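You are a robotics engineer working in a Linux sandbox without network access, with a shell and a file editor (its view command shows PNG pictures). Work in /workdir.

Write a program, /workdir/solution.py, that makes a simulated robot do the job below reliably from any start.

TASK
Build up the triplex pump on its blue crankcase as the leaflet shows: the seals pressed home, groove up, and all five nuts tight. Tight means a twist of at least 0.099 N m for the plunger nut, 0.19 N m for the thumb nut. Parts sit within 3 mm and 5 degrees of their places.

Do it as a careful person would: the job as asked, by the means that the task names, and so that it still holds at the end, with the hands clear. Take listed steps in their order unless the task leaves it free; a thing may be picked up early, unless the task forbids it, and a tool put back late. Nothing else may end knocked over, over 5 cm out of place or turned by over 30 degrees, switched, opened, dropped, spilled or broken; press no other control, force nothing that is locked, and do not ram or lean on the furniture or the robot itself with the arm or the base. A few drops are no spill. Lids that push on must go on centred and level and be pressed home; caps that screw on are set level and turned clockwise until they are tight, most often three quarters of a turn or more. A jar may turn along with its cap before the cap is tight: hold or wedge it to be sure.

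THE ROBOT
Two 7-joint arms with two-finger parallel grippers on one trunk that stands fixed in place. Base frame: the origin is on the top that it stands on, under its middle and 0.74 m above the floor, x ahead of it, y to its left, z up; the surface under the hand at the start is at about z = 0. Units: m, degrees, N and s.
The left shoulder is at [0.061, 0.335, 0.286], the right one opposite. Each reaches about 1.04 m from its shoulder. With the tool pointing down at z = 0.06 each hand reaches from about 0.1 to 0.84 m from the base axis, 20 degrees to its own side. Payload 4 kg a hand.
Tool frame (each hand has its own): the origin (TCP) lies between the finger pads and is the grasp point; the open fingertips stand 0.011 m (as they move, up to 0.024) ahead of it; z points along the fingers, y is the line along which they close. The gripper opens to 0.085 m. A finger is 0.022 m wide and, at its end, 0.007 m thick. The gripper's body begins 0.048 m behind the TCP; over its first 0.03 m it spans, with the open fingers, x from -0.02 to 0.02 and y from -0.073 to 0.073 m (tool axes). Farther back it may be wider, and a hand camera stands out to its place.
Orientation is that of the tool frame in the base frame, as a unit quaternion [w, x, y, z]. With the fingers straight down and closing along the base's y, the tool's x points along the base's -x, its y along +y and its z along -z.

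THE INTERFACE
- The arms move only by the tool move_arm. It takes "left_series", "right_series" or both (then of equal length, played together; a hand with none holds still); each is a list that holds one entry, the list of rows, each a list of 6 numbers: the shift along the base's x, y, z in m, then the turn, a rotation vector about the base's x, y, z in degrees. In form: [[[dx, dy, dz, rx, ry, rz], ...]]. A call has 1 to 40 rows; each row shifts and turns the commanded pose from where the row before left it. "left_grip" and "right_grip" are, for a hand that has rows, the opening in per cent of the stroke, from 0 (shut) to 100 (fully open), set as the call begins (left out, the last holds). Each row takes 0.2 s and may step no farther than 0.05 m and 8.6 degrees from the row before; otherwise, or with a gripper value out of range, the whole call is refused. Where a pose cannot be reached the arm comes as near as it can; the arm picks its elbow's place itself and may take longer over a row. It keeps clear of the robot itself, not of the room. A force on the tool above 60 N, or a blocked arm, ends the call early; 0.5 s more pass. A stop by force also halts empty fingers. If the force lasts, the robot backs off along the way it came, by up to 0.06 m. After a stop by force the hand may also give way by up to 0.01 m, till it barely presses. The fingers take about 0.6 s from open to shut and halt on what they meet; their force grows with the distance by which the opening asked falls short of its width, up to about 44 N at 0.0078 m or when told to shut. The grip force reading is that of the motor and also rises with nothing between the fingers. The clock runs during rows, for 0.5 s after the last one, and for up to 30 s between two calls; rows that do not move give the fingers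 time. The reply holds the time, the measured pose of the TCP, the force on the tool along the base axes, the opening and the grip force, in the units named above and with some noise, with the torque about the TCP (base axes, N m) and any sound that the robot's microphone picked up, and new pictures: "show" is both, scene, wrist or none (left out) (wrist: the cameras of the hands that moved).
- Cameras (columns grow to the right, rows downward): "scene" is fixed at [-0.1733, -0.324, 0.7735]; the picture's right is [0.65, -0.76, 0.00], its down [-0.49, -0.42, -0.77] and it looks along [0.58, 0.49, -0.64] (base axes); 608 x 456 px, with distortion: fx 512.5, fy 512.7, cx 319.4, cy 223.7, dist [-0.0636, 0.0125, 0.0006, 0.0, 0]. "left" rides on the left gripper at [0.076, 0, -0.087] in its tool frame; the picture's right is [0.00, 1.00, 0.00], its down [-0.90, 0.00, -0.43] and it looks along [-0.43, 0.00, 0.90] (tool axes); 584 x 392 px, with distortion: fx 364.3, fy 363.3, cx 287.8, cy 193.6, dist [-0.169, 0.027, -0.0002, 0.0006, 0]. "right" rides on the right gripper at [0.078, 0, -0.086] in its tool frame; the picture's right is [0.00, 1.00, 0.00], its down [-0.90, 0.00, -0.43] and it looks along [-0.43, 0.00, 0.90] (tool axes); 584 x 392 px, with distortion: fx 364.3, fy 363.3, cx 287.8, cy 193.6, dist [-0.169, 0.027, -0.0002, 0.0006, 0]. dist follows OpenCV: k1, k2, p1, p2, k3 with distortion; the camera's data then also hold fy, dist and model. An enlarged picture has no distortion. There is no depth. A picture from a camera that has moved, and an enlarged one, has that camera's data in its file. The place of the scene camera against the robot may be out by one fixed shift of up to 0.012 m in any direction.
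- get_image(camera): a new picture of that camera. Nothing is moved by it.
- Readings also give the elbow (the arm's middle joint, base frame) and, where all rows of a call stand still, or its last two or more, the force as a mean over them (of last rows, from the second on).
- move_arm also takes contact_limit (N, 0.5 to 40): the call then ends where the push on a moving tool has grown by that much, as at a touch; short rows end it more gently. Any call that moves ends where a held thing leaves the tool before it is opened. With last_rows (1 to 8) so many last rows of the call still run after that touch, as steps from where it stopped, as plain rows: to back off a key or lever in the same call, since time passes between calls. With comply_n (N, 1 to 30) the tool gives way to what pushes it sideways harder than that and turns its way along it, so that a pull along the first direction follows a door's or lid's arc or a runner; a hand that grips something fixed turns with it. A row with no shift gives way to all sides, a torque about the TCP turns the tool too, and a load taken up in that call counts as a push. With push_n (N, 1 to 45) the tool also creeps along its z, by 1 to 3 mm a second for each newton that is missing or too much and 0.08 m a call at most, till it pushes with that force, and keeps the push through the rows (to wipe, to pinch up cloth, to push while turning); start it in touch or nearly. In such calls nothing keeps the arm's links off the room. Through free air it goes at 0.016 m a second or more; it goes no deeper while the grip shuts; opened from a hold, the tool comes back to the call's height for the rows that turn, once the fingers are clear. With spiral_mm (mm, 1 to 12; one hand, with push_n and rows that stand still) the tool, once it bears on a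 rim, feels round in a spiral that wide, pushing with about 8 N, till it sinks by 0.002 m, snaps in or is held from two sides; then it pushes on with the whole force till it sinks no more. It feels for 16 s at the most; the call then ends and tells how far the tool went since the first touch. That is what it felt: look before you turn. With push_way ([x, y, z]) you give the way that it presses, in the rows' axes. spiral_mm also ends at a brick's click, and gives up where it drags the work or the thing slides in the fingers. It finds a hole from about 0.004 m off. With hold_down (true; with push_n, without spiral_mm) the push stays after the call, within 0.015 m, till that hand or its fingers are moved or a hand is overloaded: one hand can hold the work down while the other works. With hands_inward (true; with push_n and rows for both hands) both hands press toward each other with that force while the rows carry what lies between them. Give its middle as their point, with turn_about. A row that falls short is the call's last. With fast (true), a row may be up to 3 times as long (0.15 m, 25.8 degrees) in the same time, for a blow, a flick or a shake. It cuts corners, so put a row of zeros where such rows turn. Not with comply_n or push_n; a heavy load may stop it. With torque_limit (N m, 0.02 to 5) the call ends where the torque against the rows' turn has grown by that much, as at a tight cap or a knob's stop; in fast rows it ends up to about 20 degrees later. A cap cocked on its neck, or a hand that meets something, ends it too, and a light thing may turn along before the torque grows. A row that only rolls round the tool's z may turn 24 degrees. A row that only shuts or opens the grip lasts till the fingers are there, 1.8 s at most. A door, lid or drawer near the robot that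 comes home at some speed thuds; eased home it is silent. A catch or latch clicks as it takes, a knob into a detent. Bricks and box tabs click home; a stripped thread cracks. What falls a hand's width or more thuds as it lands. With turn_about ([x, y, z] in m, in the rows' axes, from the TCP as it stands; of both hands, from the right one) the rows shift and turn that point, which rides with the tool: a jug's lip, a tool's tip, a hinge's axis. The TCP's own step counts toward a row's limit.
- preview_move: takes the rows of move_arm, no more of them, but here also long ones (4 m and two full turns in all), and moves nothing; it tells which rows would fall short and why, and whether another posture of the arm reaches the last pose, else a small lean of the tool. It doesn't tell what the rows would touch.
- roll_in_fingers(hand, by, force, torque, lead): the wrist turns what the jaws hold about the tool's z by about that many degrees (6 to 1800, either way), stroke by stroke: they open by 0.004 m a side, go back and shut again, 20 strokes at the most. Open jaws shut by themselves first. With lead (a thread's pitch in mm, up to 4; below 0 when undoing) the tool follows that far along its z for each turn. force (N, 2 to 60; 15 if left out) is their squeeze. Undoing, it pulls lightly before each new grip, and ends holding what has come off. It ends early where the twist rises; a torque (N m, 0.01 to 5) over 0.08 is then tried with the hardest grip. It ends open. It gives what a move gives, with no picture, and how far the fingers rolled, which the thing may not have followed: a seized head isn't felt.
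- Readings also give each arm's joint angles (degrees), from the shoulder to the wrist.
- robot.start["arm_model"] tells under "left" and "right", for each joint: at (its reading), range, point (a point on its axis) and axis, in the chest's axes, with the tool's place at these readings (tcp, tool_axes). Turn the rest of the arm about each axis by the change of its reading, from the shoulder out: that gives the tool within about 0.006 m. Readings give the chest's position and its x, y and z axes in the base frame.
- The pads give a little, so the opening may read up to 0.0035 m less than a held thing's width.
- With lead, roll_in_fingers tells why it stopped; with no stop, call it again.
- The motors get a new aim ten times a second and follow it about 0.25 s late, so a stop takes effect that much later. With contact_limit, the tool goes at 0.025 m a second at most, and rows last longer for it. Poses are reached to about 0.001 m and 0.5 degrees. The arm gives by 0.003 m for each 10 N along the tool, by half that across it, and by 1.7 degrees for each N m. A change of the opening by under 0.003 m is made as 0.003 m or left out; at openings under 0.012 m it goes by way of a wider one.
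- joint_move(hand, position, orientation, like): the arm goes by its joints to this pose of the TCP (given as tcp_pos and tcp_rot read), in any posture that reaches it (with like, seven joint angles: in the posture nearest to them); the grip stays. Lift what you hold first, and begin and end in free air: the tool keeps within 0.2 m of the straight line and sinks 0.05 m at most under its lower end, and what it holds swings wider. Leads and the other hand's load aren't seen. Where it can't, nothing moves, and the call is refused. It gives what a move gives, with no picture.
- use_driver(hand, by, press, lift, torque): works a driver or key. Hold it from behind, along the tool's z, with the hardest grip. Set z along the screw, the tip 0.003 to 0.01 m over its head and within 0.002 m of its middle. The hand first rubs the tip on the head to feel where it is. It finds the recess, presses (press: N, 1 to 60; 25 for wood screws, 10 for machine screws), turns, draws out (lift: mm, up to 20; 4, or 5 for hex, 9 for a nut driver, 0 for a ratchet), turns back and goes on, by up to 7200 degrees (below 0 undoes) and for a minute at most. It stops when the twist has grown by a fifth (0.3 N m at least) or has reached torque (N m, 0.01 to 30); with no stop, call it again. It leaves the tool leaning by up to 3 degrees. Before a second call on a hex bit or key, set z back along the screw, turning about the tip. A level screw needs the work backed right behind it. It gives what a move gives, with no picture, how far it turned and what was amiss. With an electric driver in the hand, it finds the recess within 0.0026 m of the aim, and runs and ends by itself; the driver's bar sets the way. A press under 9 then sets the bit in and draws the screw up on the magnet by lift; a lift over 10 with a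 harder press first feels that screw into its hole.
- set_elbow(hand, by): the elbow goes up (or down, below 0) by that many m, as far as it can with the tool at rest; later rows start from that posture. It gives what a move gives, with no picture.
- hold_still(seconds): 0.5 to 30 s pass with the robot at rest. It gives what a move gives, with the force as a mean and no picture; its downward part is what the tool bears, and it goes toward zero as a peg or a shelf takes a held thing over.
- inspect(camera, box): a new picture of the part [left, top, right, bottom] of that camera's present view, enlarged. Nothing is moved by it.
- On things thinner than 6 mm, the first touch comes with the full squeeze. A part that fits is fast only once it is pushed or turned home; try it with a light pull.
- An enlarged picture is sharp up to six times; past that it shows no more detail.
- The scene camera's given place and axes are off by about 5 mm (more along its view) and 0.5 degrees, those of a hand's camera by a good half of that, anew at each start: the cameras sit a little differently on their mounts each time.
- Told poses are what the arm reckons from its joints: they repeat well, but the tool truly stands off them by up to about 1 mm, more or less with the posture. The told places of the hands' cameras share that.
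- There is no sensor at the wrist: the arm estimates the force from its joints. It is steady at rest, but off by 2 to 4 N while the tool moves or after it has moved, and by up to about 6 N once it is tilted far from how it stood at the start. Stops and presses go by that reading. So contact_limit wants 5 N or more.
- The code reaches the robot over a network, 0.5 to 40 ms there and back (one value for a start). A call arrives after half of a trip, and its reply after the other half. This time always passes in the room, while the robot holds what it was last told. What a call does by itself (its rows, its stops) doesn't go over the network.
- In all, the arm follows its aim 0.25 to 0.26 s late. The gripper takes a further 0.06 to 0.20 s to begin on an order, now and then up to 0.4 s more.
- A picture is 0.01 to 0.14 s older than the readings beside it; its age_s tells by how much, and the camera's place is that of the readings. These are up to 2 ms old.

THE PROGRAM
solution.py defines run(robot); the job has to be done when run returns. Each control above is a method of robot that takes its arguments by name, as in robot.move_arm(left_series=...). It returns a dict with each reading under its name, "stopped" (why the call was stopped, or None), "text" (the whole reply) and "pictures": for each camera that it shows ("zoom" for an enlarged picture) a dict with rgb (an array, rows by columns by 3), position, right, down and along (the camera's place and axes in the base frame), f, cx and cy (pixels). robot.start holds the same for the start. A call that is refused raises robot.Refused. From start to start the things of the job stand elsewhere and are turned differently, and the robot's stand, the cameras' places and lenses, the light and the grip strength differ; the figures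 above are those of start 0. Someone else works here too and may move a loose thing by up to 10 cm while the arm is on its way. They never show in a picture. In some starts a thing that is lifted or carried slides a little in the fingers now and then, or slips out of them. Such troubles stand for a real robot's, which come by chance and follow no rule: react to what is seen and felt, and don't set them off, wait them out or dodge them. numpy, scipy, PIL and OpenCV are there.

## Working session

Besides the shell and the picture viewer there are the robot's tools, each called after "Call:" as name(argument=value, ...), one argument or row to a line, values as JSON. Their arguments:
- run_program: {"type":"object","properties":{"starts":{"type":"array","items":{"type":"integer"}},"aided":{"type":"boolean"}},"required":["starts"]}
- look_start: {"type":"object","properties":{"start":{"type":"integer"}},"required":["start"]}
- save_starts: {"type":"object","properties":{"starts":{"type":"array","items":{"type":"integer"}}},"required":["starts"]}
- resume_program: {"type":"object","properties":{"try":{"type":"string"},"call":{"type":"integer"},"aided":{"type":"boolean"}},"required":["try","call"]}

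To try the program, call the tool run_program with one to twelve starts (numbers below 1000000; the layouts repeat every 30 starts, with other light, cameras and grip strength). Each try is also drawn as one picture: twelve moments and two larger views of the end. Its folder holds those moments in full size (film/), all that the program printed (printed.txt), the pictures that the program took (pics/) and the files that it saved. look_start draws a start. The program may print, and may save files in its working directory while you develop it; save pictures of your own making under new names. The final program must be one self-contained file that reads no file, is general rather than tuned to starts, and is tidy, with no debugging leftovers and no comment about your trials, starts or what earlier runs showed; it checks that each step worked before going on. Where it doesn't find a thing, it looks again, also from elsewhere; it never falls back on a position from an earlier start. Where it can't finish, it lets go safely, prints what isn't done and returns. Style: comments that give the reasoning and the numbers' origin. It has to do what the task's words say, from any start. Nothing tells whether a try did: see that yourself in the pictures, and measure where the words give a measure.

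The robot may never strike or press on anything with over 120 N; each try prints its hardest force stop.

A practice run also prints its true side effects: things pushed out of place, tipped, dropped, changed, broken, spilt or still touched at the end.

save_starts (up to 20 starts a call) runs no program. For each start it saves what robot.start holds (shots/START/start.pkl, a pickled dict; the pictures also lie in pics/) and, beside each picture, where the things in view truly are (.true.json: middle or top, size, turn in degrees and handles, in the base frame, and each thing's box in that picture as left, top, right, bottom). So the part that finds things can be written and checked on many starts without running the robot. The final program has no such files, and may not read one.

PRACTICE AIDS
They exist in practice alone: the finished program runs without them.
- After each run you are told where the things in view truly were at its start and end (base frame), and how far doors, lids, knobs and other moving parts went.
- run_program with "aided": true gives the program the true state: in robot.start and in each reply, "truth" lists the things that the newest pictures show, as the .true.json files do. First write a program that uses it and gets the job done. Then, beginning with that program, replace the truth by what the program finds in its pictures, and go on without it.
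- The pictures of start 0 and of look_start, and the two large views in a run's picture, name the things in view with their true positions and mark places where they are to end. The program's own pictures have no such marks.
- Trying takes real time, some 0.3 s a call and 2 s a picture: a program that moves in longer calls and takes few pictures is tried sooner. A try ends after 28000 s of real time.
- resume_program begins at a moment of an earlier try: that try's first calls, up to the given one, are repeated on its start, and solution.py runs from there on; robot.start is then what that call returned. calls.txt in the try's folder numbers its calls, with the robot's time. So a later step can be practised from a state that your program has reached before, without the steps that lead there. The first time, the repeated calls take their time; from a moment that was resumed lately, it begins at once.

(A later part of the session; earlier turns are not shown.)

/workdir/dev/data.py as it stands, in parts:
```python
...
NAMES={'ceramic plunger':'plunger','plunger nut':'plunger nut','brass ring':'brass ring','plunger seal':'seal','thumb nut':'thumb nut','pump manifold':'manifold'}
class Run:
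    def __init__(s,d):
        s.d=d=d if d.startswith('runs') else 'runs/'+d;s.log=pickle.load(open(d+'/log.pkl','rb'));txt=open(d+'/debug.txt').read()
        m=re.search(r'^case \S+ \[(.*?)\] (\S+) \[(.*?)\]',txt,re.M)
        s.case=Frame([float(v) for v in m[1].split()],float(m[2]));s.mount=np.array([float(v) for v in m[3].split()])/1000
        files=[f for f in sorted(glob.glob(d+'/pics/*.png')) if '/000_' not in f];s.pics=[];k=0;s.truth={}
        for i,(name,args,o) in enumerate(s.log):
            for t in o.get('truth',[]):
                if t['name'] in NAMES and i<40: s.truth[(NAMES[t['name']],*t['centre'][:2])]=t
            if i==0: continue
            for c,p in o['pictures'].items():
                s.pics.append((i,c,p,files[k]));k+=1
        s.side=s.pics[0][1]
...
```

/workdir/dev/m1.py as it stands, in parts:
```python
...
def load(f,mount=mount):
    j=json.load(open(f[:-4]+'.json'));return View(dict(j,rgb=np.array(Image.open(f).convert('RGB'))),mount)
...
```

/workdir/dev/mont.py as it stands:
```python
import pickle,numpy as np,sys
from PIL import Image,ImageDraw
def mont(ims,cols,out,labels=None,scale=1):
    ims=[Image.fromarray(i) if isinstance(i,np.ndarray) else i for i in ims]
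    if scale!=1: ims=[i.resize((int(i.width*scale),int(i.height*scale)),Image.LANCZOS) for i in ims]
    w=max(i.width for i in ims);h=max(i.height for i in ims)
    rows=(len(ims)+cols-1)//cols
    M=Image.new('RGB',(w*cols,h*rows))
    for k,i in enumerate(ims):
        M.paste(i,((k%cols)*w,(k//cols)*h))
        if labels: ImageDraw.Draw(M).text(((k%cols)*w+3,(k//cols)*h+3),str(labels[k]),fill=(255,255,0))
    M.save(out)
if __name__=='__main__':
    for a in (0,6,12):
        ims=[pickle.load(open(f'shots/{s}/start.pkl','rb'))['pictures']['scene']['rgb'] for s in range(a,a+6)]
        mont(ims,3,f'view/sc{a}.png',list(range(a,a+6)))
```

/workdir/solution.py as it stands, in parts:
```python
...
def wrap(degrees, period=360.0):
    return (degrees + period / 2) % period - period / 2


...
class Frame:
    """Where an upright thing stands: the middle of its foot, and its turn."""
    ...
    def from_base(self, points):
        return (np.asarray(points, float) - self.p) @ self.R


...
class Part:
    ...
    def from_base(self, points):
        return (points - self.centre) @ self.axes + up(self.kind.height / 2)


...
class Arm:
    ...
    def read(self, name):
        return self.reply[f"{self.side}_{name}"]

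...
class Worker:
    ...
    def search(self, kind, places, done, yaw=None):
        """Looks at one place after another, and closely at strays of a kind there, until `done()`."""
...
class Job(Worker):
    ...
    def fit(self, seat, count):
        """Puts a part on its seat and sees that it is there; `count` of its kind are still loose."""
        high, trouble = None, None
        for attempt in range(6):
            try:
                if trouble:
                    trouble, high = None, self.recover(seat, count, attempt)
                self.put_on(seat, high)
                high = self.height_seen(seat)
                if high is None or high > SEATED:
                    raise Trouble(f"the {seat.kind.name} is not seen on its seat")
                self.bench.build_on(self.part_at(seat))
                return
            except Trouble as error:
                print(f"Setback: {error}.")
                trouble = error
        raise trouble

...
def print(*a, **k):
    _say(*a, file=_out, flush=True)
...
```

Call:
run_program(
  starts=[0,1,2,3,4,5,6,7,8,12,16,20],
  aided=true,
)

```text
start 0: the program ran to its end; ended at 928 s after 486 calls; force stops 0; side effects: tp seal0 on the floor; picture: runs/043_start0/film.png
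truly, at the start (base frame, m): ceramic plunger middle [0.279, 0.363, 0.02], turned 40.0 degrees; brass ring middle [0.251, -0.075, 0.005], turned 85.0 degrees; ceramic plunger middle [0.233, 0.307, 0.02], turned -107.0 degrees; brass ring middle [0.231, 0.149, 0.005], turned 119.0 degrees; ceramic plunger middle [0.386, 0.409, 0.02], turned -109.0 degrees; brass ring middle [0.479, 0.114, 0.005], turned 120.0 degrees; pump manifold middle [0.419, -0.087, 0.028], turned 81.0 degrees; plunger nut middle [0.368, 0.367, 0.007], turned 133.0 degrees; plunger seal middle [0.304, -0.054, 0.005], turned 49.0 degrees; plunger nut middle [0.299, 0.431, 0.007], turned 80.0 degrees; plunger seal middle [0.491, 0.198, 0.005], turned -47.0 degrees; plunger nut middle [0.479, 0.311, 0.007], turned -132.0 degrees; plunger seal middle [0.343, -0.185, 0.005], turned -57.0 degrees; thumb nut middle [0.472, 0.45, 0.007], turned -107.0 degrees; leaflet middle [0.629, 0.17, 0.133], turned -90.0 degrees; push pin middle [0.347, -0.235, 0.016], turned -90.0 degrees
truly, at the end (base frame, m): brass ring middle [0.361, 0.129, 0.053], turned 5.0 degrees; brass ring middle [0.231, 0.149, 0.005], turned 119.0 degrees; ceramic plunger middle [0.408, 0.268, 0.032], turned 167.0 degrees; brass ring middle [0.361, 0.169, 0.053], turned 77.0 degrees; pump manifold middle [0.36, 0.17, 0.091], turned 90.0 degrees; plunger nut middle [0.299, 0.431, 0.007], turned 80.0 degrees; thumb nut middle [0.36, 0.248, 0.123], turned 146.0 degrees; thumb nut middle [0.36, 0.092, 0.123], turned -12.0 degrees; leaflet middle [0.629, 0.17, 0.133], turned -90.0 degrees
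11 drops; lost ['plunger']

start 1: the program ran to its end; ended at 1188 s after 632 calls; force stops 0; side effects: none; picture: runs/043_start1/film.png
truly, at the start (base frame, m): ceramic plunger middle [0.434, 0.381, 0.02], turned -117.0 degrees; brass ring middle [0.182, 0.397, 0.005], turned -101.0 degrees; ceramic plunger middle [0.283, 0.336, 0.02], turned 23.0 degrees; brass ring middle [0.254, 0.231, 0.005], turned -124.0 degrees; ceramic plunger middle [0.194, 0.24, 0.02], turned -52.0 degrees; brass ring middle [0.224, -0.098, 0.005], turned 126.0 degrees; pump manifold middle [0.412, 0.039, 0.028], turned -87.0 degrees; plunger nut middle [0.389, 0.636, 0.007], turned -75.0 degrees; plunger seal middle [0.479, 0.146, 0.005], turned -93.0 degrees; plunger nut middle [0.479, 0.429, 0.007], turned -104.0 degrees; plunger seal middle [0.133, 0.071, 0.005], turned 179.0 degrees; plunger nut middle [0.28, 0.556, 0.007], turned -12.0 degrees; plunger seal middle [0.476, -0.036, 0.005], turned -159.0 degrees; thumb nut middle [0.352, 0.583, 0.007], turned -96.0 degrees; thumb nut middle [0.462, 0.257, 0.007], turned -70.0 degrees; push pin middle [0.347, -0.135, 0.016], turned -90.0 degrees
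truly, at the end (base frame, m): ceramic plunger middle [0.509, 0.236, 0.009], turned 5.0 degrees; brass ring middle [0.224, 0.393, 0.015], turned -14.0 degrees; brass ring middle [0.36, 0.269, 0.053], turned -164.0 degrees; brass ring middle [0.361, 0.23, 0.053], turned -167.0 degrees; pump manifold middle [0.36, 0.27, 0.091], turned -90.0 degrees; plunger nut middle [0.479, 0.429, 0.007], turned -104.0 degrees; plunger seal middle [0.133, 0.071, 0.005], turned 179.0 degrees; thumb nut middle [0.36, 0.348, 0.123], turned 63.0 degrees; thumb nut middle [0.36, 0.192, 0.123], turned -161.0 degrees; leaflet middle [0.616, 0.287, 0.133], turned -87.0 degrees
12 drops; lost ['plunger']

start 2: the program ran to its end; ended at 1065 s after 560 calls; force stops 0; side effects: none; picture: runs/043_start2/film.png
truly, at the start (base frame, m): ceramic plunger middle [0.202, 0.291, 0.02], turned 4.0 degrees; brass ring middle [0.147, 0.388, 0.005], turned 155.0 degrees; ceramic plunger middle [0.188, 0.457, 0.02], turned -116.0 degrees; brass ring middle [0.391, -0.035, 0.005], turned -47.0 degrees; ceramic plunger middle [0.283, 0.429, 0.02], turned -1.0 degrees; brass ring middle [0.122, 0.021, 0.005], turned -131.0 degrees; pump manifold middle [0.33, 0.046, 0.028], turned -177.0 degrees; plunger nut middle [0.416, 0.325, 0.007], turned -96.0 degrees; plunger seal middle [0.393, 0.438, 0.005], turned 106.0 degrees; plunger nut middle [0.209, 0.369, 0.007], turned 57.0 degrees; plunger seal middle [0.207, 0.067, 0.005], turned 67.0 degrees; plunger nut middle [0.406, 0.622, 0.007], turned 161.0 degrees; plunger seal middle [0.114, 0.186, 0.005], turned 104.0 degrees; thumb nut middle [0.271, 0.52, 0.007], turned -94.0 degrees; push pin middle [0.297, -0.135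, 0.016], turned -90.0 degrees; trigger spring middle [0.337, -0.175, 0.025], turned -90.0 degrees
truly, at the end (base frame, m): brass ring middle [0.31, 0.309, 0.053], turned 6.0 degrees; brass ring middle [0.311, 0.229, 0.053], turned -58.0 degrees; brass ring middle [0.311, 0.269, 0.053], turned -159.0 degrees; pump manifold middle [0.31, 0.27, 0.091], turned 90.0 degrees; thumb nut middle [0.31, 0.348, 0.123], turned -138.0 degrees; thumb nut middle [0.31, 0.192, 0.123], turned -12.0 degrees; leaflet middle [0.576, 0.284, 0.133], turned -90.0 degrees
15 drops; lost []

start 3: the program ran to its end; ended at 1463 s after 841 calls; force stops 0; side effects: none; picture: runs/043_start3/film.png
truly, at the start (base frame, m): ceramic plunger middle [0.252, 0.379, 0.02], turned 130.0 degrees; brass ring middle [0.515, -0.043, 0.005], turned 34.0 degrees; ceramic plunger middle [0.432, 0.257, 0.02], turned 31.0 degrees; brass ring middle [0.322, 0.017, 0.005], turned 119.0 degrees; ceramic plunger middle [0.466, 0.455, 0.02], turned 15.0 degrees; pump manifold middle [0.44, -0.02, 0.028], turned -90.0 degrees; plunger nut middle [0.254, 0.27, 0.007], turned -13.0 degrees; plunger seal middle [0.25, 0.079, 0.005], turned 144.0 degrees; plunger nut middle [0.16, 0.36, 0.007], turned -37.0 degrees; plunger seal middle [0.225, 0.191, 0.005], turned -178.0 degrees; plunger nut middle [0.4, 0.441, 0.007], turned -97.0 degrees; plunger seal middle [0.476, 0.221, 0.005], turned -172.0 degrees; thumb nut middle [0.437, 0.391, 0.007], turned -89.0 degrees; thumb nut middle [0.13, 0.408, 0.007], turned -76.0 degrees; push pin middle [0.347, -0.185, 0.016], turned -90.0 degrees; trigger spring middle [0.387, -0.225, 0.025], turned -90.0 degrees
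truly, at the end (base frame, m): brass ring middle [0.361, 0.219, 0.053], turned -56.0 degrees; brass ring middle [0.36, 0.18, 0.053], turned 77.0 degrees; brass ring middle [0.361, 0.259, 0.053], turned -120.0 degrees; pump manifold middle [0.36, 0.22, 0.091], turned -90.0 degrees; plunger nut middle [0.525, 0.282, 0.008], turned -90.0 degrees; thumb nut middle [0.36, 0.142, 0.123], turned -166.0 degrees; thumb nut middle [0.36, 0.298, 0.123], turned 83.0 degrees; leaflet middle [0.634, 0.22, 0.133], turned -90.0 degrees
14 drops; lost ['plunger nut']

start 4: the program ran to its end; ended at 1140 s after 551 calls; force stops 3, the hardest at 60 N; side effects: none; picture: runs/043_start4/film.png
truly, at the start (base frame, m): ceramic plunger middle [0.171, -0.36, 0.02], turned -25.0 degrees; brass ring middle [0.598, -0.273, 0.005], turned -108.0 degrees; ceramic plunger middle [0.269, -0.155, 0.02], turned 111.0 degrees; brass ring middle [0.477, -0.517, 0.005], turned -90.0 degrees; ceramic plunger middle [0.299, 0.056, 0.02], turned -75.0 degrees; brass ring middle [0.215, -0.319, 0.005], turned 0.0 degrees; pump manifold middle [0.676, -0.395, 0.028], turned -49.0 degrees; plunger nut middle [0.35, -0.464, 0.007], turned -121.0 degrees; plunger seal middle [0.293, -0.353, 0.005], turned 113.0 degrees; plunger nut middle [0.294, -0.08, 0.007], turned 130.0 degrees; plunger seal middle [0.426, -0.459, 0.005], turned -59.0 degrees; plunger nut middle [0.35, -0.363, 0.007], turned 173.0 degrees; plunger seal middle [0.448, -0.133, 0.005], turned -32.0 degrees; thumb nut middle [0.195, 0.071, 0.007], turned -156.0 degrees; leaflet middle [0.607, -0.072, 0.133], turned -45.0 degrees; safety catch middle [0.665, -0.605, 0.01], turned -45.0 degrees
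truly, at the end (base frame, m): ceramic plunger middle [0.418, -0.262, 0.068], turned -32.0 degrees; brass ring middle [0.447, -0.289, 0.053], turned -132.0 degrees; ceramic plunger middle [0.135, -0.303, 0.009], turned 39.0 degrees; brass ring middle [0.487, -0.391, 0.005], turned -126.0 degrees; ceramic plunger middle [0.446, -0.29, 0.068], turned 140.0 degrees; brass ring middle [0.418, -0.261, 0.053], turned -14.0 degrees; pump manifold middle [0.416, -0.261, 0.127], turned -45.0 degrees; plunger nut middle [0.38, -0.445, 0.008], turned -38.0 degrees; plunger seal middle [0.293, -0.353, 0.005], turned 113.0 degrees; plunger seal middle [0.447, -0.289, 0.102], turned -79.0 degrees; plunger nut middle [0.446, -0.29, 0.102], turned 119.0 degrees; plunger seal middle [0.417, -0.262, 0.062], turned -132.0 degrees; thumb nut middle [0.034, -0.163, 0.007], turned -20.0 degrees; thumb nut middle [0.195, 0.071, 0.007], turned -156.0 degrees; leaflet middle [0.607, -0.072, 0.133], turned -45.0 degrees
9 drops; lost ['plunger', 'seal', 'manifold']

start 5: the program ran to its end; ended at 1098 s after 539 calls; force stops 0; side effects: none; picture: runs/043_start5/film.png
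truly, at the start (base frame, m): ceramic plunger middle [0.587, 0.425, 0.02], turned 148.0 degrees; brass ring middle [0.251, 0.086, 0.005], turned -126.0 degrees; ceramic plunger middle [0.159, 0.406, 0.02], turned 125.0 degrees; brass ring middle [0.279, -0.085, 0.005], turned 4.0 degrees; ceramic plunger middle [0.413, 0.359, 0.02], turned 136.0 degrees; brass ring middle [0.362, -0.028, 0.005], turned -64.0 degrees; pump manifold middle [0.473, -0.023, 0.028], turned 90.0 degrees; plunger nut middle [0.485, 0.283, 0.007], turned 103.0 degrees; plunger seal middle [0.227, -0.005, 0.005], turned -102.0 degrees; plunger nut middle [0.247, 0.316, 0.007], turned -166.0 degrees; plunger seal middle [0.478, 0.114, 0.005], turned -130.0 degrees; plunger nut middle [0.209, 0.152, 0.007], turned -149.0 degrees; plunger seal middle [0.199, -0.121, 0.005], turned -123.0 degrees; thumb nut middle [0.263, 0.413, 0.007], turned -14.0 degrees; thumb nut middle [0.169, 0.264, 0.007], turned -9.0 degrees; push pin middle [0.347, -0.235, 0.016], turned -90.0 degrees
truly, at the end (base frame, m): ceramic plunger middle [0.36, 0.17, 0.068], turned -33.0 degrees; brass ring middle [0.36, 0.17, 0.053], turned 173.0 degrees; ceramic plunger middle [0.36, 0.13, 0.068], turned -5.0 degrees; brass ring middle [0.277, -0.012, 0.005], turned -155.0 degrees; ceramic plunger middle [0.531, 0.294, 0.009], turned -101.0 degrees; brass ring middle [0.36, 0.13, 0.053], turned -104.0 degrees; pump manifold middle [0.535, 0.142, 0.028], turned 90.0 degrees; plunger nut middle [0.421, 0.154, 0.015], turned 67.0 degrees; plunger seal middle [0.341, -0.192, 0.005], turned 141.0 degrees; plunger nut middle [0.36, 0.17, 0.102], turned -43.0 degrees; plunger seal middle [0.36, 0.17, 0.062], turned 155.0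 degrees; plunger nut middle [0.36, 0.13, 0.102], turned -170.0 degrees; plunger seal middle [0.36, 0.13, 0.062], turned -143.0 degrees; thumb nut middle [0.263, 0.413, 0.007], turned -14.0 degrees; thumb nut middle [0.169, 0.264, 0.007], turned -9.0 degrees
9 drops; lost ['plunger', 'manifold']

start 6: the program ran to its end; ended at 1089 s after 584 calls; force stops 0; side effects: tp thumb1 on the floor; sg catch was pushed out of place; picture: runs/043_start6/film.png
truly, at the start (base frame, m): ceramic plunger middle [0.457, 0.219, 0.02], turned 1.0 degrees; brass ring middle [0.227, 0.054, 0.005], turned 129.0 degrees; ceramic plunger middle [0.499, 0.245, 0.02], turned -170.0 degrees; brass ring middle [0.289, -0.097, 0.005], turned 163.0 degrees; ceramic plunger middle [0.305, 0.53, 0.02], turned -20.0 degrees; brass ring middle [0.359, -0.071, 0.005], turned 45.0 degrees; pump manifold middle [0.541, -0.085, 0.028], turned 0.0 degrees; plunger nut middle [0.481, 0.008, 0.007], turned -69.0 degrees; plunger seal middle [0.468, 0.341, 0.005], turned 124.0 degrees; plunger nut middle [0.141, 0.267, 0.007], turned -24.0 degrees; plunger seal middle [0.182, 0.182, 0.005], turned -41.0 degrees; plunger nut middle [0.159, 0.449, 0.007], turned 66.0 degrees; plunger seal middle [0.391, -0.174, 0.005], turned 172.0 degrees; thumb nut middle [0.296, 0.446, 0.007], turned -94.0 degrees; thumb nut middle [0.397, 0.365, 0.007], turned 135.0 degrees; push pin middle [0.347, -0.235, 0.016], turned -90.0 degrees
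truly, at the end (base frame, m): brass ring middle [0.36, 0.209, 0.053], turned 68.0 degrees; brass ring middle [0.361, 0.13, 0.053], turned 143.0 degrees; brass ring middle [0.361, 0.169, 0.053], turned 17.0 degrees; pump manifold middle [0.36, 0.17, 0.091], turned -90.0 degrees; plunger seal middle [0.36, 0.21, 0.062], turned -34.0 degrees; thumb nut middle [0.36, 0.092, 0.123], turned 145.0 degrees; leaflet middle [0.639, 0.173, 0.133], turned -88.0 degrees
14 drops; lost ['thumb nut']

start 7: the program ran to its end; ended at 992 s after 543 calls; force stops 0; side effects: none; picture: runs/043_start7/film.png
truly, at the start (base frame, m): ceramic plunger middle [0.242, 0.337, 0.02], turned -73.0 degrees; brass ring middle [0.261, -0.027, 0.005], turned 118.0 degrees; ceramic plunger middle [0.479, 0.309, 0.02], turned 175.0 degrees; brass ring middle [0.2, -0.087, 0.005], turned 52.0 degrees; ceramic plunger middle [0.234, 0.56, 0.02], turned -45.0 degrees; brass ring middle [0.196, 0.043, 0.005], turned 4.0 degrees; pump manifold middle [0.42, -0.11, 0.028], turned -107.0 degrees; plunger nut middle [0.322, 0.333, 0.007], turned -106.0 degrees; plunger seal middle [0.504, -0.026, 0.005], turned 93.0 degrees; plunger nut middle [0.498, 0.238, 0.007], turned 18.0 degrees; plunger seal middle [0.257, 0.187, 0.005], turned -14.0 degrees; plunger nut middle [0.489, 0.368, 0.007], turned 59.0 degrees; plunger seal middle [0.337, -0.113, 0.005], turned -160.0 degrees; thumb nut middle [0.429, 0.026, 0.007], turned 134.0 degrees; thumb nut middle [0.436, 0.479, 0.007], turned 36.0 degrees; push pin middle [0.347, -0.235, 0.016], turned -90.0 degrees
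truly, at the end (base frame, m): brass ring middle [0.36, 0.17, 0.053], turned 75.0 degrees; ceramic plunger middle [0.445, 0.228, 0.009], turned -176.0 degrees; brass ring middle [0.36, 0.13, 0.053], turned 32.0 degrees; brass ring middle [0.221, 0.073, 0.005], turned 27.0 degrees; pump manifold middle [0.36, 0.17, 0.091], turned -90.0 degrees; plunger nut middle [0.322, 0.333, 0.007], turned -106.0 degrees; plunger seal middle [0.257, 0.187, 0.005], turned -14.0 degrees; thumb nut middle [0.36, 0.248, 0.123], turned 109.0 degrees; thumb nut middle [0.36, 0.092, 0.123], turned -78.0 degrees; leaflet middle [0.629, 0.17, 0.133], turned -90.0 degrees
12 drops; lost ['plunger']

start 8: the program ran to its end; ended at 1022 s after 520 calls; force stops 0; side effects: none; picture: runs/043_start8/film.png
truly, at the start (base frame, m): ceramic plunger middle [0.566, -0.35, 0.02], turned 115.0 degrees; brass ring middle [0.722, -0.368, 0.005], turned 17.0 degrees; brass ring middle [0.275, -0.393, 0.005], turned -131.0 degrees; ceramic plunger middle [0.311, -0.233, 0.02], turned 116.0 degrees; brass ring middle [0.384, -0.37, 0.005], turned -165.0 degrees; pump manifold middle [0.524, -0.139, 0.028], turned -60.0 degrees; plunger nut middle [0.248, -0.221, 0.007], turned 13.0 degrees; plunger seal middle [0.698, -0.415, 0.005], turned -135.0 degrees; plunger nut middle [0.398, -0.006, 0.007], turned -118.0 degrees; plunger seal middle [0.609, -0.459, 0.005], turned 14.0 degrees; plunger seal middle [0.495, -0.346, 0.005], turned -46.0 degrees; thumb nut middle [0.225, -0.088, 0.007], turned -154.0 degrees; thumb nut middle [0.356, -0.277, 0.007], turned 48.0 degrees; leaflet middle [0.607, -0.001, 0.133], turned -45.0 degrees; push pin middle [0.694, -0.486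, 0.016], turned -45.0 degrees; safety catch middle [0.665, -0.535, 0.01], turned -45.0 degrees
truly, at the end (base frame, m): ceramic plunger middle [0.445, -0.219, 0.068], turned 70.0 degrees; brass ring middle [0.54, -0.233, 0.012], turned -62.0 degrees; ceramic plunger middle [0.246, -0.077, 0.009], turned 5.0 degrees; brass ring middle [0.417, -0.191, 0.053], turned -149.0 degrees; ceramic plunger middle [0.418, -0.191, 0.068], turned 61.0 degrees; brass ring middle [0.445, -0.22, 0.053], turned 162.0 degrees; pump manifold middle [0.539, -0.09, 0.024], turned -44.0 degrees; plunger nut middle [0.282, -0.143, 0.008], turned -26.0 degrees; plunger seal middle [0.698, -0.415, 0.005], turned -135.0 degrees; plunger nut middle [0.417, -0.191, 0.102], turned -123.0 degrees; plunger seal middle [0.446, -0.219, 0.062], turned -22.0 degrees; plunger nut middle [0.446, -0.219, 0.102], turned 29.0 degrees; plunger seal middle [0.417, -0.191, 0.062], turned 150.0 degrees; thumb nut middle [0.225, -0.088, 0.007], turned -154.0 degrees; thumb nut middle [0.356, -0.277, 0.007], turned 48.0 degrees
9 drops; lost ['plunger', 'manifold']

start 12: the program ran to its end; ended at 1137 s after 603 calls; force stops 0; side effects: tp ring2 on the floor; picture: runs/043_start12/film.png
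truly, at the start (base frame, m): ceramic plunger middle [0.153, 0.017, 0.02], turned -61.0 degrees; brass ring middle [0.599, -0.227, 0.005], turned 137.0 degrees; ceramic plunger middle [0.425, -0.338, 0.02], turned -139.0 degrees; brass ring middle [0.442, -0.055, 0.005], turned 63.0 degrees; ceramic plunger middle [0.233, -0.132, 0.02], turned 31.0 degrees; brass ring middle [0.448, -0.527, 0.005], turned 118.0 degrees; pump manifold middle [0.627, -0.346, 0.028], turned -44.0 degrees; plunger nut middle [0.334, -0.296, 0.007], turned -26.0 degrees; plunger seal middle [0.552, -0.422, 0.005], turned 32.0 degrees; plunger nut middle [0.491, -0.084, 0.007], turned -112.0 degrees; plunger seal middle [0.463, -0.624, 0.005], turned -150.0 degrees; plunger nut middle [0.304, -0.031, 0.007], turned 112.0 degrees; plunger seal middle [0.357, -0.371, 0.005], turned -140.0 degrees; thumb nut middle [0.33, 0.06, 0.007], turned 0.0 degrees; thumb nut middle [0.38, -0.037, 0.007], turned -159.0 degrees; leaflet middle [0.611, -0.008, 0.133], turned -46.0 degrees
truly, at the end (base frame, m): ceramic plunger middle [0.417, -0.191, 0.068], turned -108.0 degrees; brass ring middle [0.02, 0.547, 0.015], turned -54.0 degrees; ceramic plunger middle [0.446, -0.219, 0.068], turned 148.0 degrees; brass ring middle [0.446, -0.22, 0.053], turned -1.0 degrees; ceramic plunger middle [0.389, -0.163, 0.068], turned 52.0 degrees; pump manifold middle [0.417, -0.191, 0.091], turned -45.0 degrees; plunger nut middle [0.417, -0.191, 0.102], turned 41.0 degrees; plunger seal middle [0.445, -0.219, 0.062], turned -23.0 degrees; plunger nut middle [0.389, -0.163, 0.102], turned 75.0 degrees; plunger seal middle [0.463, -0.624, 0.005], turned -150.0 degrees; plunger nut middle [0.445, -0.219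, 0.102], turned 0.0 degrees; plunger seal middle [0.375, -0.388, 0.005], turned -143.0 degrees; thumb nut middle [0.362, -0.136, 0.123], turned -119.0 degrees; thumb nut middle [0.472, -0.246, 0.123], turned 77.0 degrees; leaflet middle [0.611, -0.008, 0.133], turned -46.0 degrees
12 drops; lost ['brass ring', 'brass ring']

start 16: the program ran to its end; ended at 1140 s after 582 calls; force stops 0; side effects: none; picture: runs/043_start16/film.png
truly, at the start (base frame, m): brass ring middle [0.279, -0.415, 0.005], turned -140.0 degrees; ceramic plunger middle [0.024, -0.115, 0.02], turned 176.0 degrees; brass ring middle [0.244, -0.23, 0.005], turned -40.0 degrees; ceramic plunger middle [0.43, -0.102, 0.02], turned -86.0 degrees; brass ring middle [0.551, -0.42, 0.005], turned -139.0 degrees; pump manifold middle [0.709, -0.266, 0.028], turned -115.0 degrees; plunger nut middle [0.149, 0.029, 0.007], turned 69.0 degrees; plunger seal middle [0.488, -0.305, 0.005], turned 167.0 degrees; plunger nut middle [0.323, -0.389, 0.007], turned 127.0 degrees; plunger seal middle [0.496, -0.183, 0.005], turned -108.0 degrees; plunger nut middle [0.364, -0.063, 0.007], turned -150.0 degrees; plunger seal middle [0.413, -0.588, 0.005], turned 140.0 degrees; thumb nut middle [0.165, -0.11, 0.007], turned 19.0 degrees; thumb nut middle [0.151, -0.219, 0.007], turned -37.0 degrees; leaflet middle [0.552, -0.025, 0.133], turned -45.0 degrees; safety catch middle [0.594, -0.535, 0.01], turned -45.0 degrees
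truly, at the end (base frame, m): ceramic plunger middle [0.347, -0.191, 0.068], turned -168.0 degrees; brass ring middle [0.347, -0.19, 0.053], turned -168.0 degrees; ceramic plunger middle [0.319, -0.162, 0.068], turned -149.0 degrees; brass ring middle [0.319, -0.162, 0.053], turned 151.0 degrees; ceramic plunger middle [0.375, -0.219, 0.068], turned -147.0 degrees; brass ring middle [0.376, -0.219, 0.053], turned -177.0 degrees; pump manifold middle [0.597, -0.2, 0.028], turned -44.0 degrees; plunger nut middle [0.346, -0.191, 0.102], turned -33.0 degrees; plunger seal middle [0.375, -0.219, 0.062], turned 122.0 degrees; plunger nut middle [0.318, -0.163, 0.102], turned 119.0 degrees; plunger seal middle [0.318, -0.163, 0.062], turned 90.0 degrees; plunger nut middle [0.375, -0.219, 0.102], turned 124.0 degrees; plunger seal middle [0.346, -0.191, 0.062], turned 136.0 degrees; thumb nut middle [0.165, -0.11, 0.007], turned 19.0 degrees; thumb nut middle [0.151, -0.219, 0.007], turned -37.0 degrees; leaflet middle [0.563, -0.012, 0.133], turned -42.0 degrees
13 drops; lost ['manifold']

start 20: the program ran to its end; ended at 1195 s after 631 calls; force stops 0; side effects: none; picture: runs/043_start20/film.png
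truly, at the start (base frame, m): ceramic plunger middle [0.255, -0.044, 0.02], turned 40.0 degrees; brass ring middle [0.613, -0.619, 0.005], turned -46.0 degrees; ceramic plunger middle [0.315, -0.012, 0.02], turned -133.0 degrees; brass ring middle [0.364, -0.53, 0.005], turned -136.0 degrees; ceramic plunger middle [0.386, -0.314, 0.02], turned -131.0 degrees; brass ring middle [0.759, -0.371, 0.005], turned -117.0 degrees; pump manifold middle [0.643, -0.304, 0.028], turned 108.0 degrees; plunger nut middle [0.236, -0.079, 0.007], turned 70.0 degrees; plunger seal middle [0.752, -0.443, 0.005], turned -78.0 degrees; plunger nut middle [0.222, -0.151, 0.007], turned -108.0 degrees; plunger seal middle [0.597, -0.425, 0.005], turned -43.0 degrees; plunger nut middle [0.42, -0.345, 0.007], turned -69.0 degrees; plunger seal middle [0.377, -0.451, 0.005], turned 72.0 degrees; thumb nut middle [0.371, -0.145, 0.007], turned -7.0 degrees; thumb nut middle [0.242, -0.254, 0.007], turned -72.0 degrees; leaflet middle [0.681, -0.083, 0.133], turned -44.0 degrees
truly, at the end (base frame, m): ceramic plunger middle [0.516, -0.29, 0.068], turned 102.0 degrees; ceramic plunger middle [0.46, -0.233, 0.068], turned -105.0 degrees; brass ring middle [0.461, -0.233, 0.053], turned -96.0 degrees; pump manifold middle [0.488, -0.262, 0.091], turned 135.0 degrees; plunger seal middle [0.516, -0.29, 0.062], turned -72.0 degrees; plunger seal middle [0.46, -0.233, 0.062], turned -90.0 degrees; plunger nut middle [0.516, -0.29, 0.102], turned -123.0 degrees; plunger seal middle [0.488, -0.262, 0.062], turned 32.0 degrees; thumb nut middle [0.399, -0.172, 0.013], turned 76.0 degrees; thumb nut middle [0.543, -0.317, 0.123], turned -156.0 degrees; leaflet middle [0.681, -0.083, 0.133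], turned -44.0 degrees
14 drops; lost ['thumb nut']
```

```bash
cd /workdir; cp keep/final3.py solution.py
cat > dev/lost.py <<'E'
import sys;sys.path[:0]=['.','dev']
from data import *
for d in sorted(glob.glob('runs/'+sys.argv[1]+'_*')):
    txt=open(d+'/debug.txt').read();log=pickle.load(open(d+'/log.pkl','rb'))
    m=re.search(r'^case \S+ \[(.*?)\] (\S+)',txt,re.M);case=Frame([float(v) for v in m[1].split()],float(m[2]))
    blocks=txt.split('\nSEAT ')[1:]
    for b in blocks:
        if 'LOST' not in b: continue
        L=[l for l in b.split('\n') if not l.startswith('   ')];kind=re.match(r'[a-z ]+',L[0])[0].strip()
        calls=[int(c) for c in re.findall(r'#(\d+) ',b)]
        seen={}
        for n,a,o in log[calls[0]+8:calls[-1]+1]:
            ts=[t for t in o.get('truth',[]) if NAMES.get(t['name'])==kind]
            for t in ts:
                p=case.from_base(t['centre'])
                if not(abs(p[1])<.003 and p[2]>.05): seen[tuple(p.round(2))]=(p.round(3),round(wrap(t.get('turn',t.get('turned',0))-case.yaw)))
        print(d[5:],L[0],'..',calls[-1],[(list(map(float,p)),y) for p,y in list(seen.values())[-2:]])
        S=[l.replace('Setback: ','').replace(kind,'*')[:28] for l in L[1:] if l.startswith('Setb')]
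        print('    ',[s[:12] for s in S])
E
python3 dev/lost.py 043; python3 - <<'E'
import pickle
l=pickle.load(open('/workdir/runs/043_start0/log.pkl','rb'));print(l[0][2]['truth'][0])
E
```

```text
043_start0 plunger 0.04 call 98 .. 202 [([0.097, -0.047, 0.032], -90)]
     ['no * is foun', 'no * is foun', 'no * is foun', 'no * is foun', 'no * is foun', 'no * is foun']
043_start1 plunger 0.04 call 158 .. 327 [([-0.099, -0.163, 0.111], -90), ([-0.035, -0.149, 0.009], -90)]
     ['let go.', 'no * is foun', 'no * is foun', 'no * is foun', 'no * is foun', 'no * is foun']
043_start12 brass ring 0.0 call 325 .. 411 [([0.399, -0.178, 0.015], -135), ([0.802, -0.244, 0.015], -135)]
     ['let go.', 'no * is foun', 'the * is not', 'the * is not', 'the * is not', 'the * is not']
043_start12 brass ring 0.04 call 411 .. 488 [([0.802, -0.244, 0.015], -135), ([1.029, 2.229, -0.725], -135)]
     ['no * is foun', 'the * is not', 'the * is not', 'the * is not', 'the * is not', 'the * is not']
043_start16 manifold 0.0 call 486 .. 581 [([-0.183, -0.169, 0.028], -135)]
     ['let go.', 'no * is foun', 'no * is foun', 'no * is foun', 'no * is foun', 'no * is foun']
043_start20 thumb nut 0.078 call 535 .. 631 [([0.126, -0.001, 0.013], -135)]
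     ['no * is foun', 'no * is foun', 'no * is foun', 'no * is foun', 'no * is foun', 'no * is foun']
043_start3 plunger nut 0.04 call 258 .. 500 [([0.062, -0.165, 0.008], -90)]
     ['no * is foun', 'no * is foun', 'no * is foun', 'the * is not', 'no * is foun', 'the * is not']
043_start4 plunger 0.04 call 101 .. 215 [([0.172, 0.229, 0.009], -135)]
     ['no * is foun', 'no * is foun', 'no * is foun', 'no * is foun', 'no * is foun', 'no * is foun']
043_start4 seal -0.04 call 383 .. 432 [([0.024, 0.154, 0.005], -135), ([0.069, -0.112, 0.005], -135)]
     ['let go.', 'the fingers ', 'the part sli', 'the fingers ', 'the fingers ', 'the fingers ']
043_start4 manifold 0.0 call 478 .. 551 [([-0.258, 0.149, 0.028], -135), ([-0.273, 0.149, 0.098], -135)]
     ['let go.', 'the * does n', 'the * does n', 'the part sli', 'the * does n', 'the part sli']
043_start5 plunger 0.04 call 102 .. 219 [([0.061, -0.163, 0.019], -90)]
     ['no * is foun', 'no * is foun', 'no * is foun', 'no * is foun', 'no * is foun', 'no * is foun']
043_start5 manifold 0.0 call 438 .. 538 [([-0.027, -0.174, 0.028], -90)]
     ['let go.', 'no * is foun', 'no * is foun', 'no * is foun', 'no * is foun', 'no * is foun']
043_start6 thumb nut 0.078 call 509 .. 584 [([-1.352, 0.354, -0.727], -90)]
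     ['no * is foun', 'the * is not', 'the * is not', 'the * is not', 'the * is not', 'no * is foun']
043_start7 plunger 0.04 call 106 .. 232 [([0.057, -0.091, 0.009], -90), ([0.057, -0.085, 0.009], -90)]
     ['the * is not', 'the * is not', 'let go.', 'no * is foun', 'no * is foun', 'no * is foun']
043_start8 plunger 0.04 call 98 .. 206 [([0.202, 0.041, 0.009], -135)]
     ['no * is foun', 'no * is foun', 'no * is foun', 'no * is foun', 'no * is foun', 'no * is foun']
043_start8 manifold 0.0 call 421 .. 520 [([-0.014, -0.157, 0.024], -135)]
     ['let go.', 'no * is foun', 'no * is foun', 'no * is foun', 'no * is foun', 'no * is foun']
{'name': 'ceramic plunger', 'centre': [0.279, 0.363, 0.02], 'size': [0.018, 0.018, 0.04], 'yaw': 40.0, 'tilt': 0, 'foot_top_z': [0.0, 0.04]}
```

```bash
cd /workdir && cmp solution.py keep/final3.py && echo same && wc -l solution.py && ls && ls keep && wc -l src/*.py
```

```text
same
1794 solution.py
build.sh
dev
keep
pics
runs
shots
sol.py
solution.py
src
src_dbg
start0
states
view
cand3.py
final1.py
final2.py
final3.py
src_cand3
src_final2
src_final3
  152 src/10_base.py
   73 src/20_view.py
   96 src/25_edges.py
   82 src/30_case.py
  198 src/40_parts.py
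  123 src/45_shape.py
  199 src/50_space.py
  176 src/60_arm.py
  168 src/65_grip.py
  311 src/70_work.py
  216 src/80_job.py
 1794 total
```

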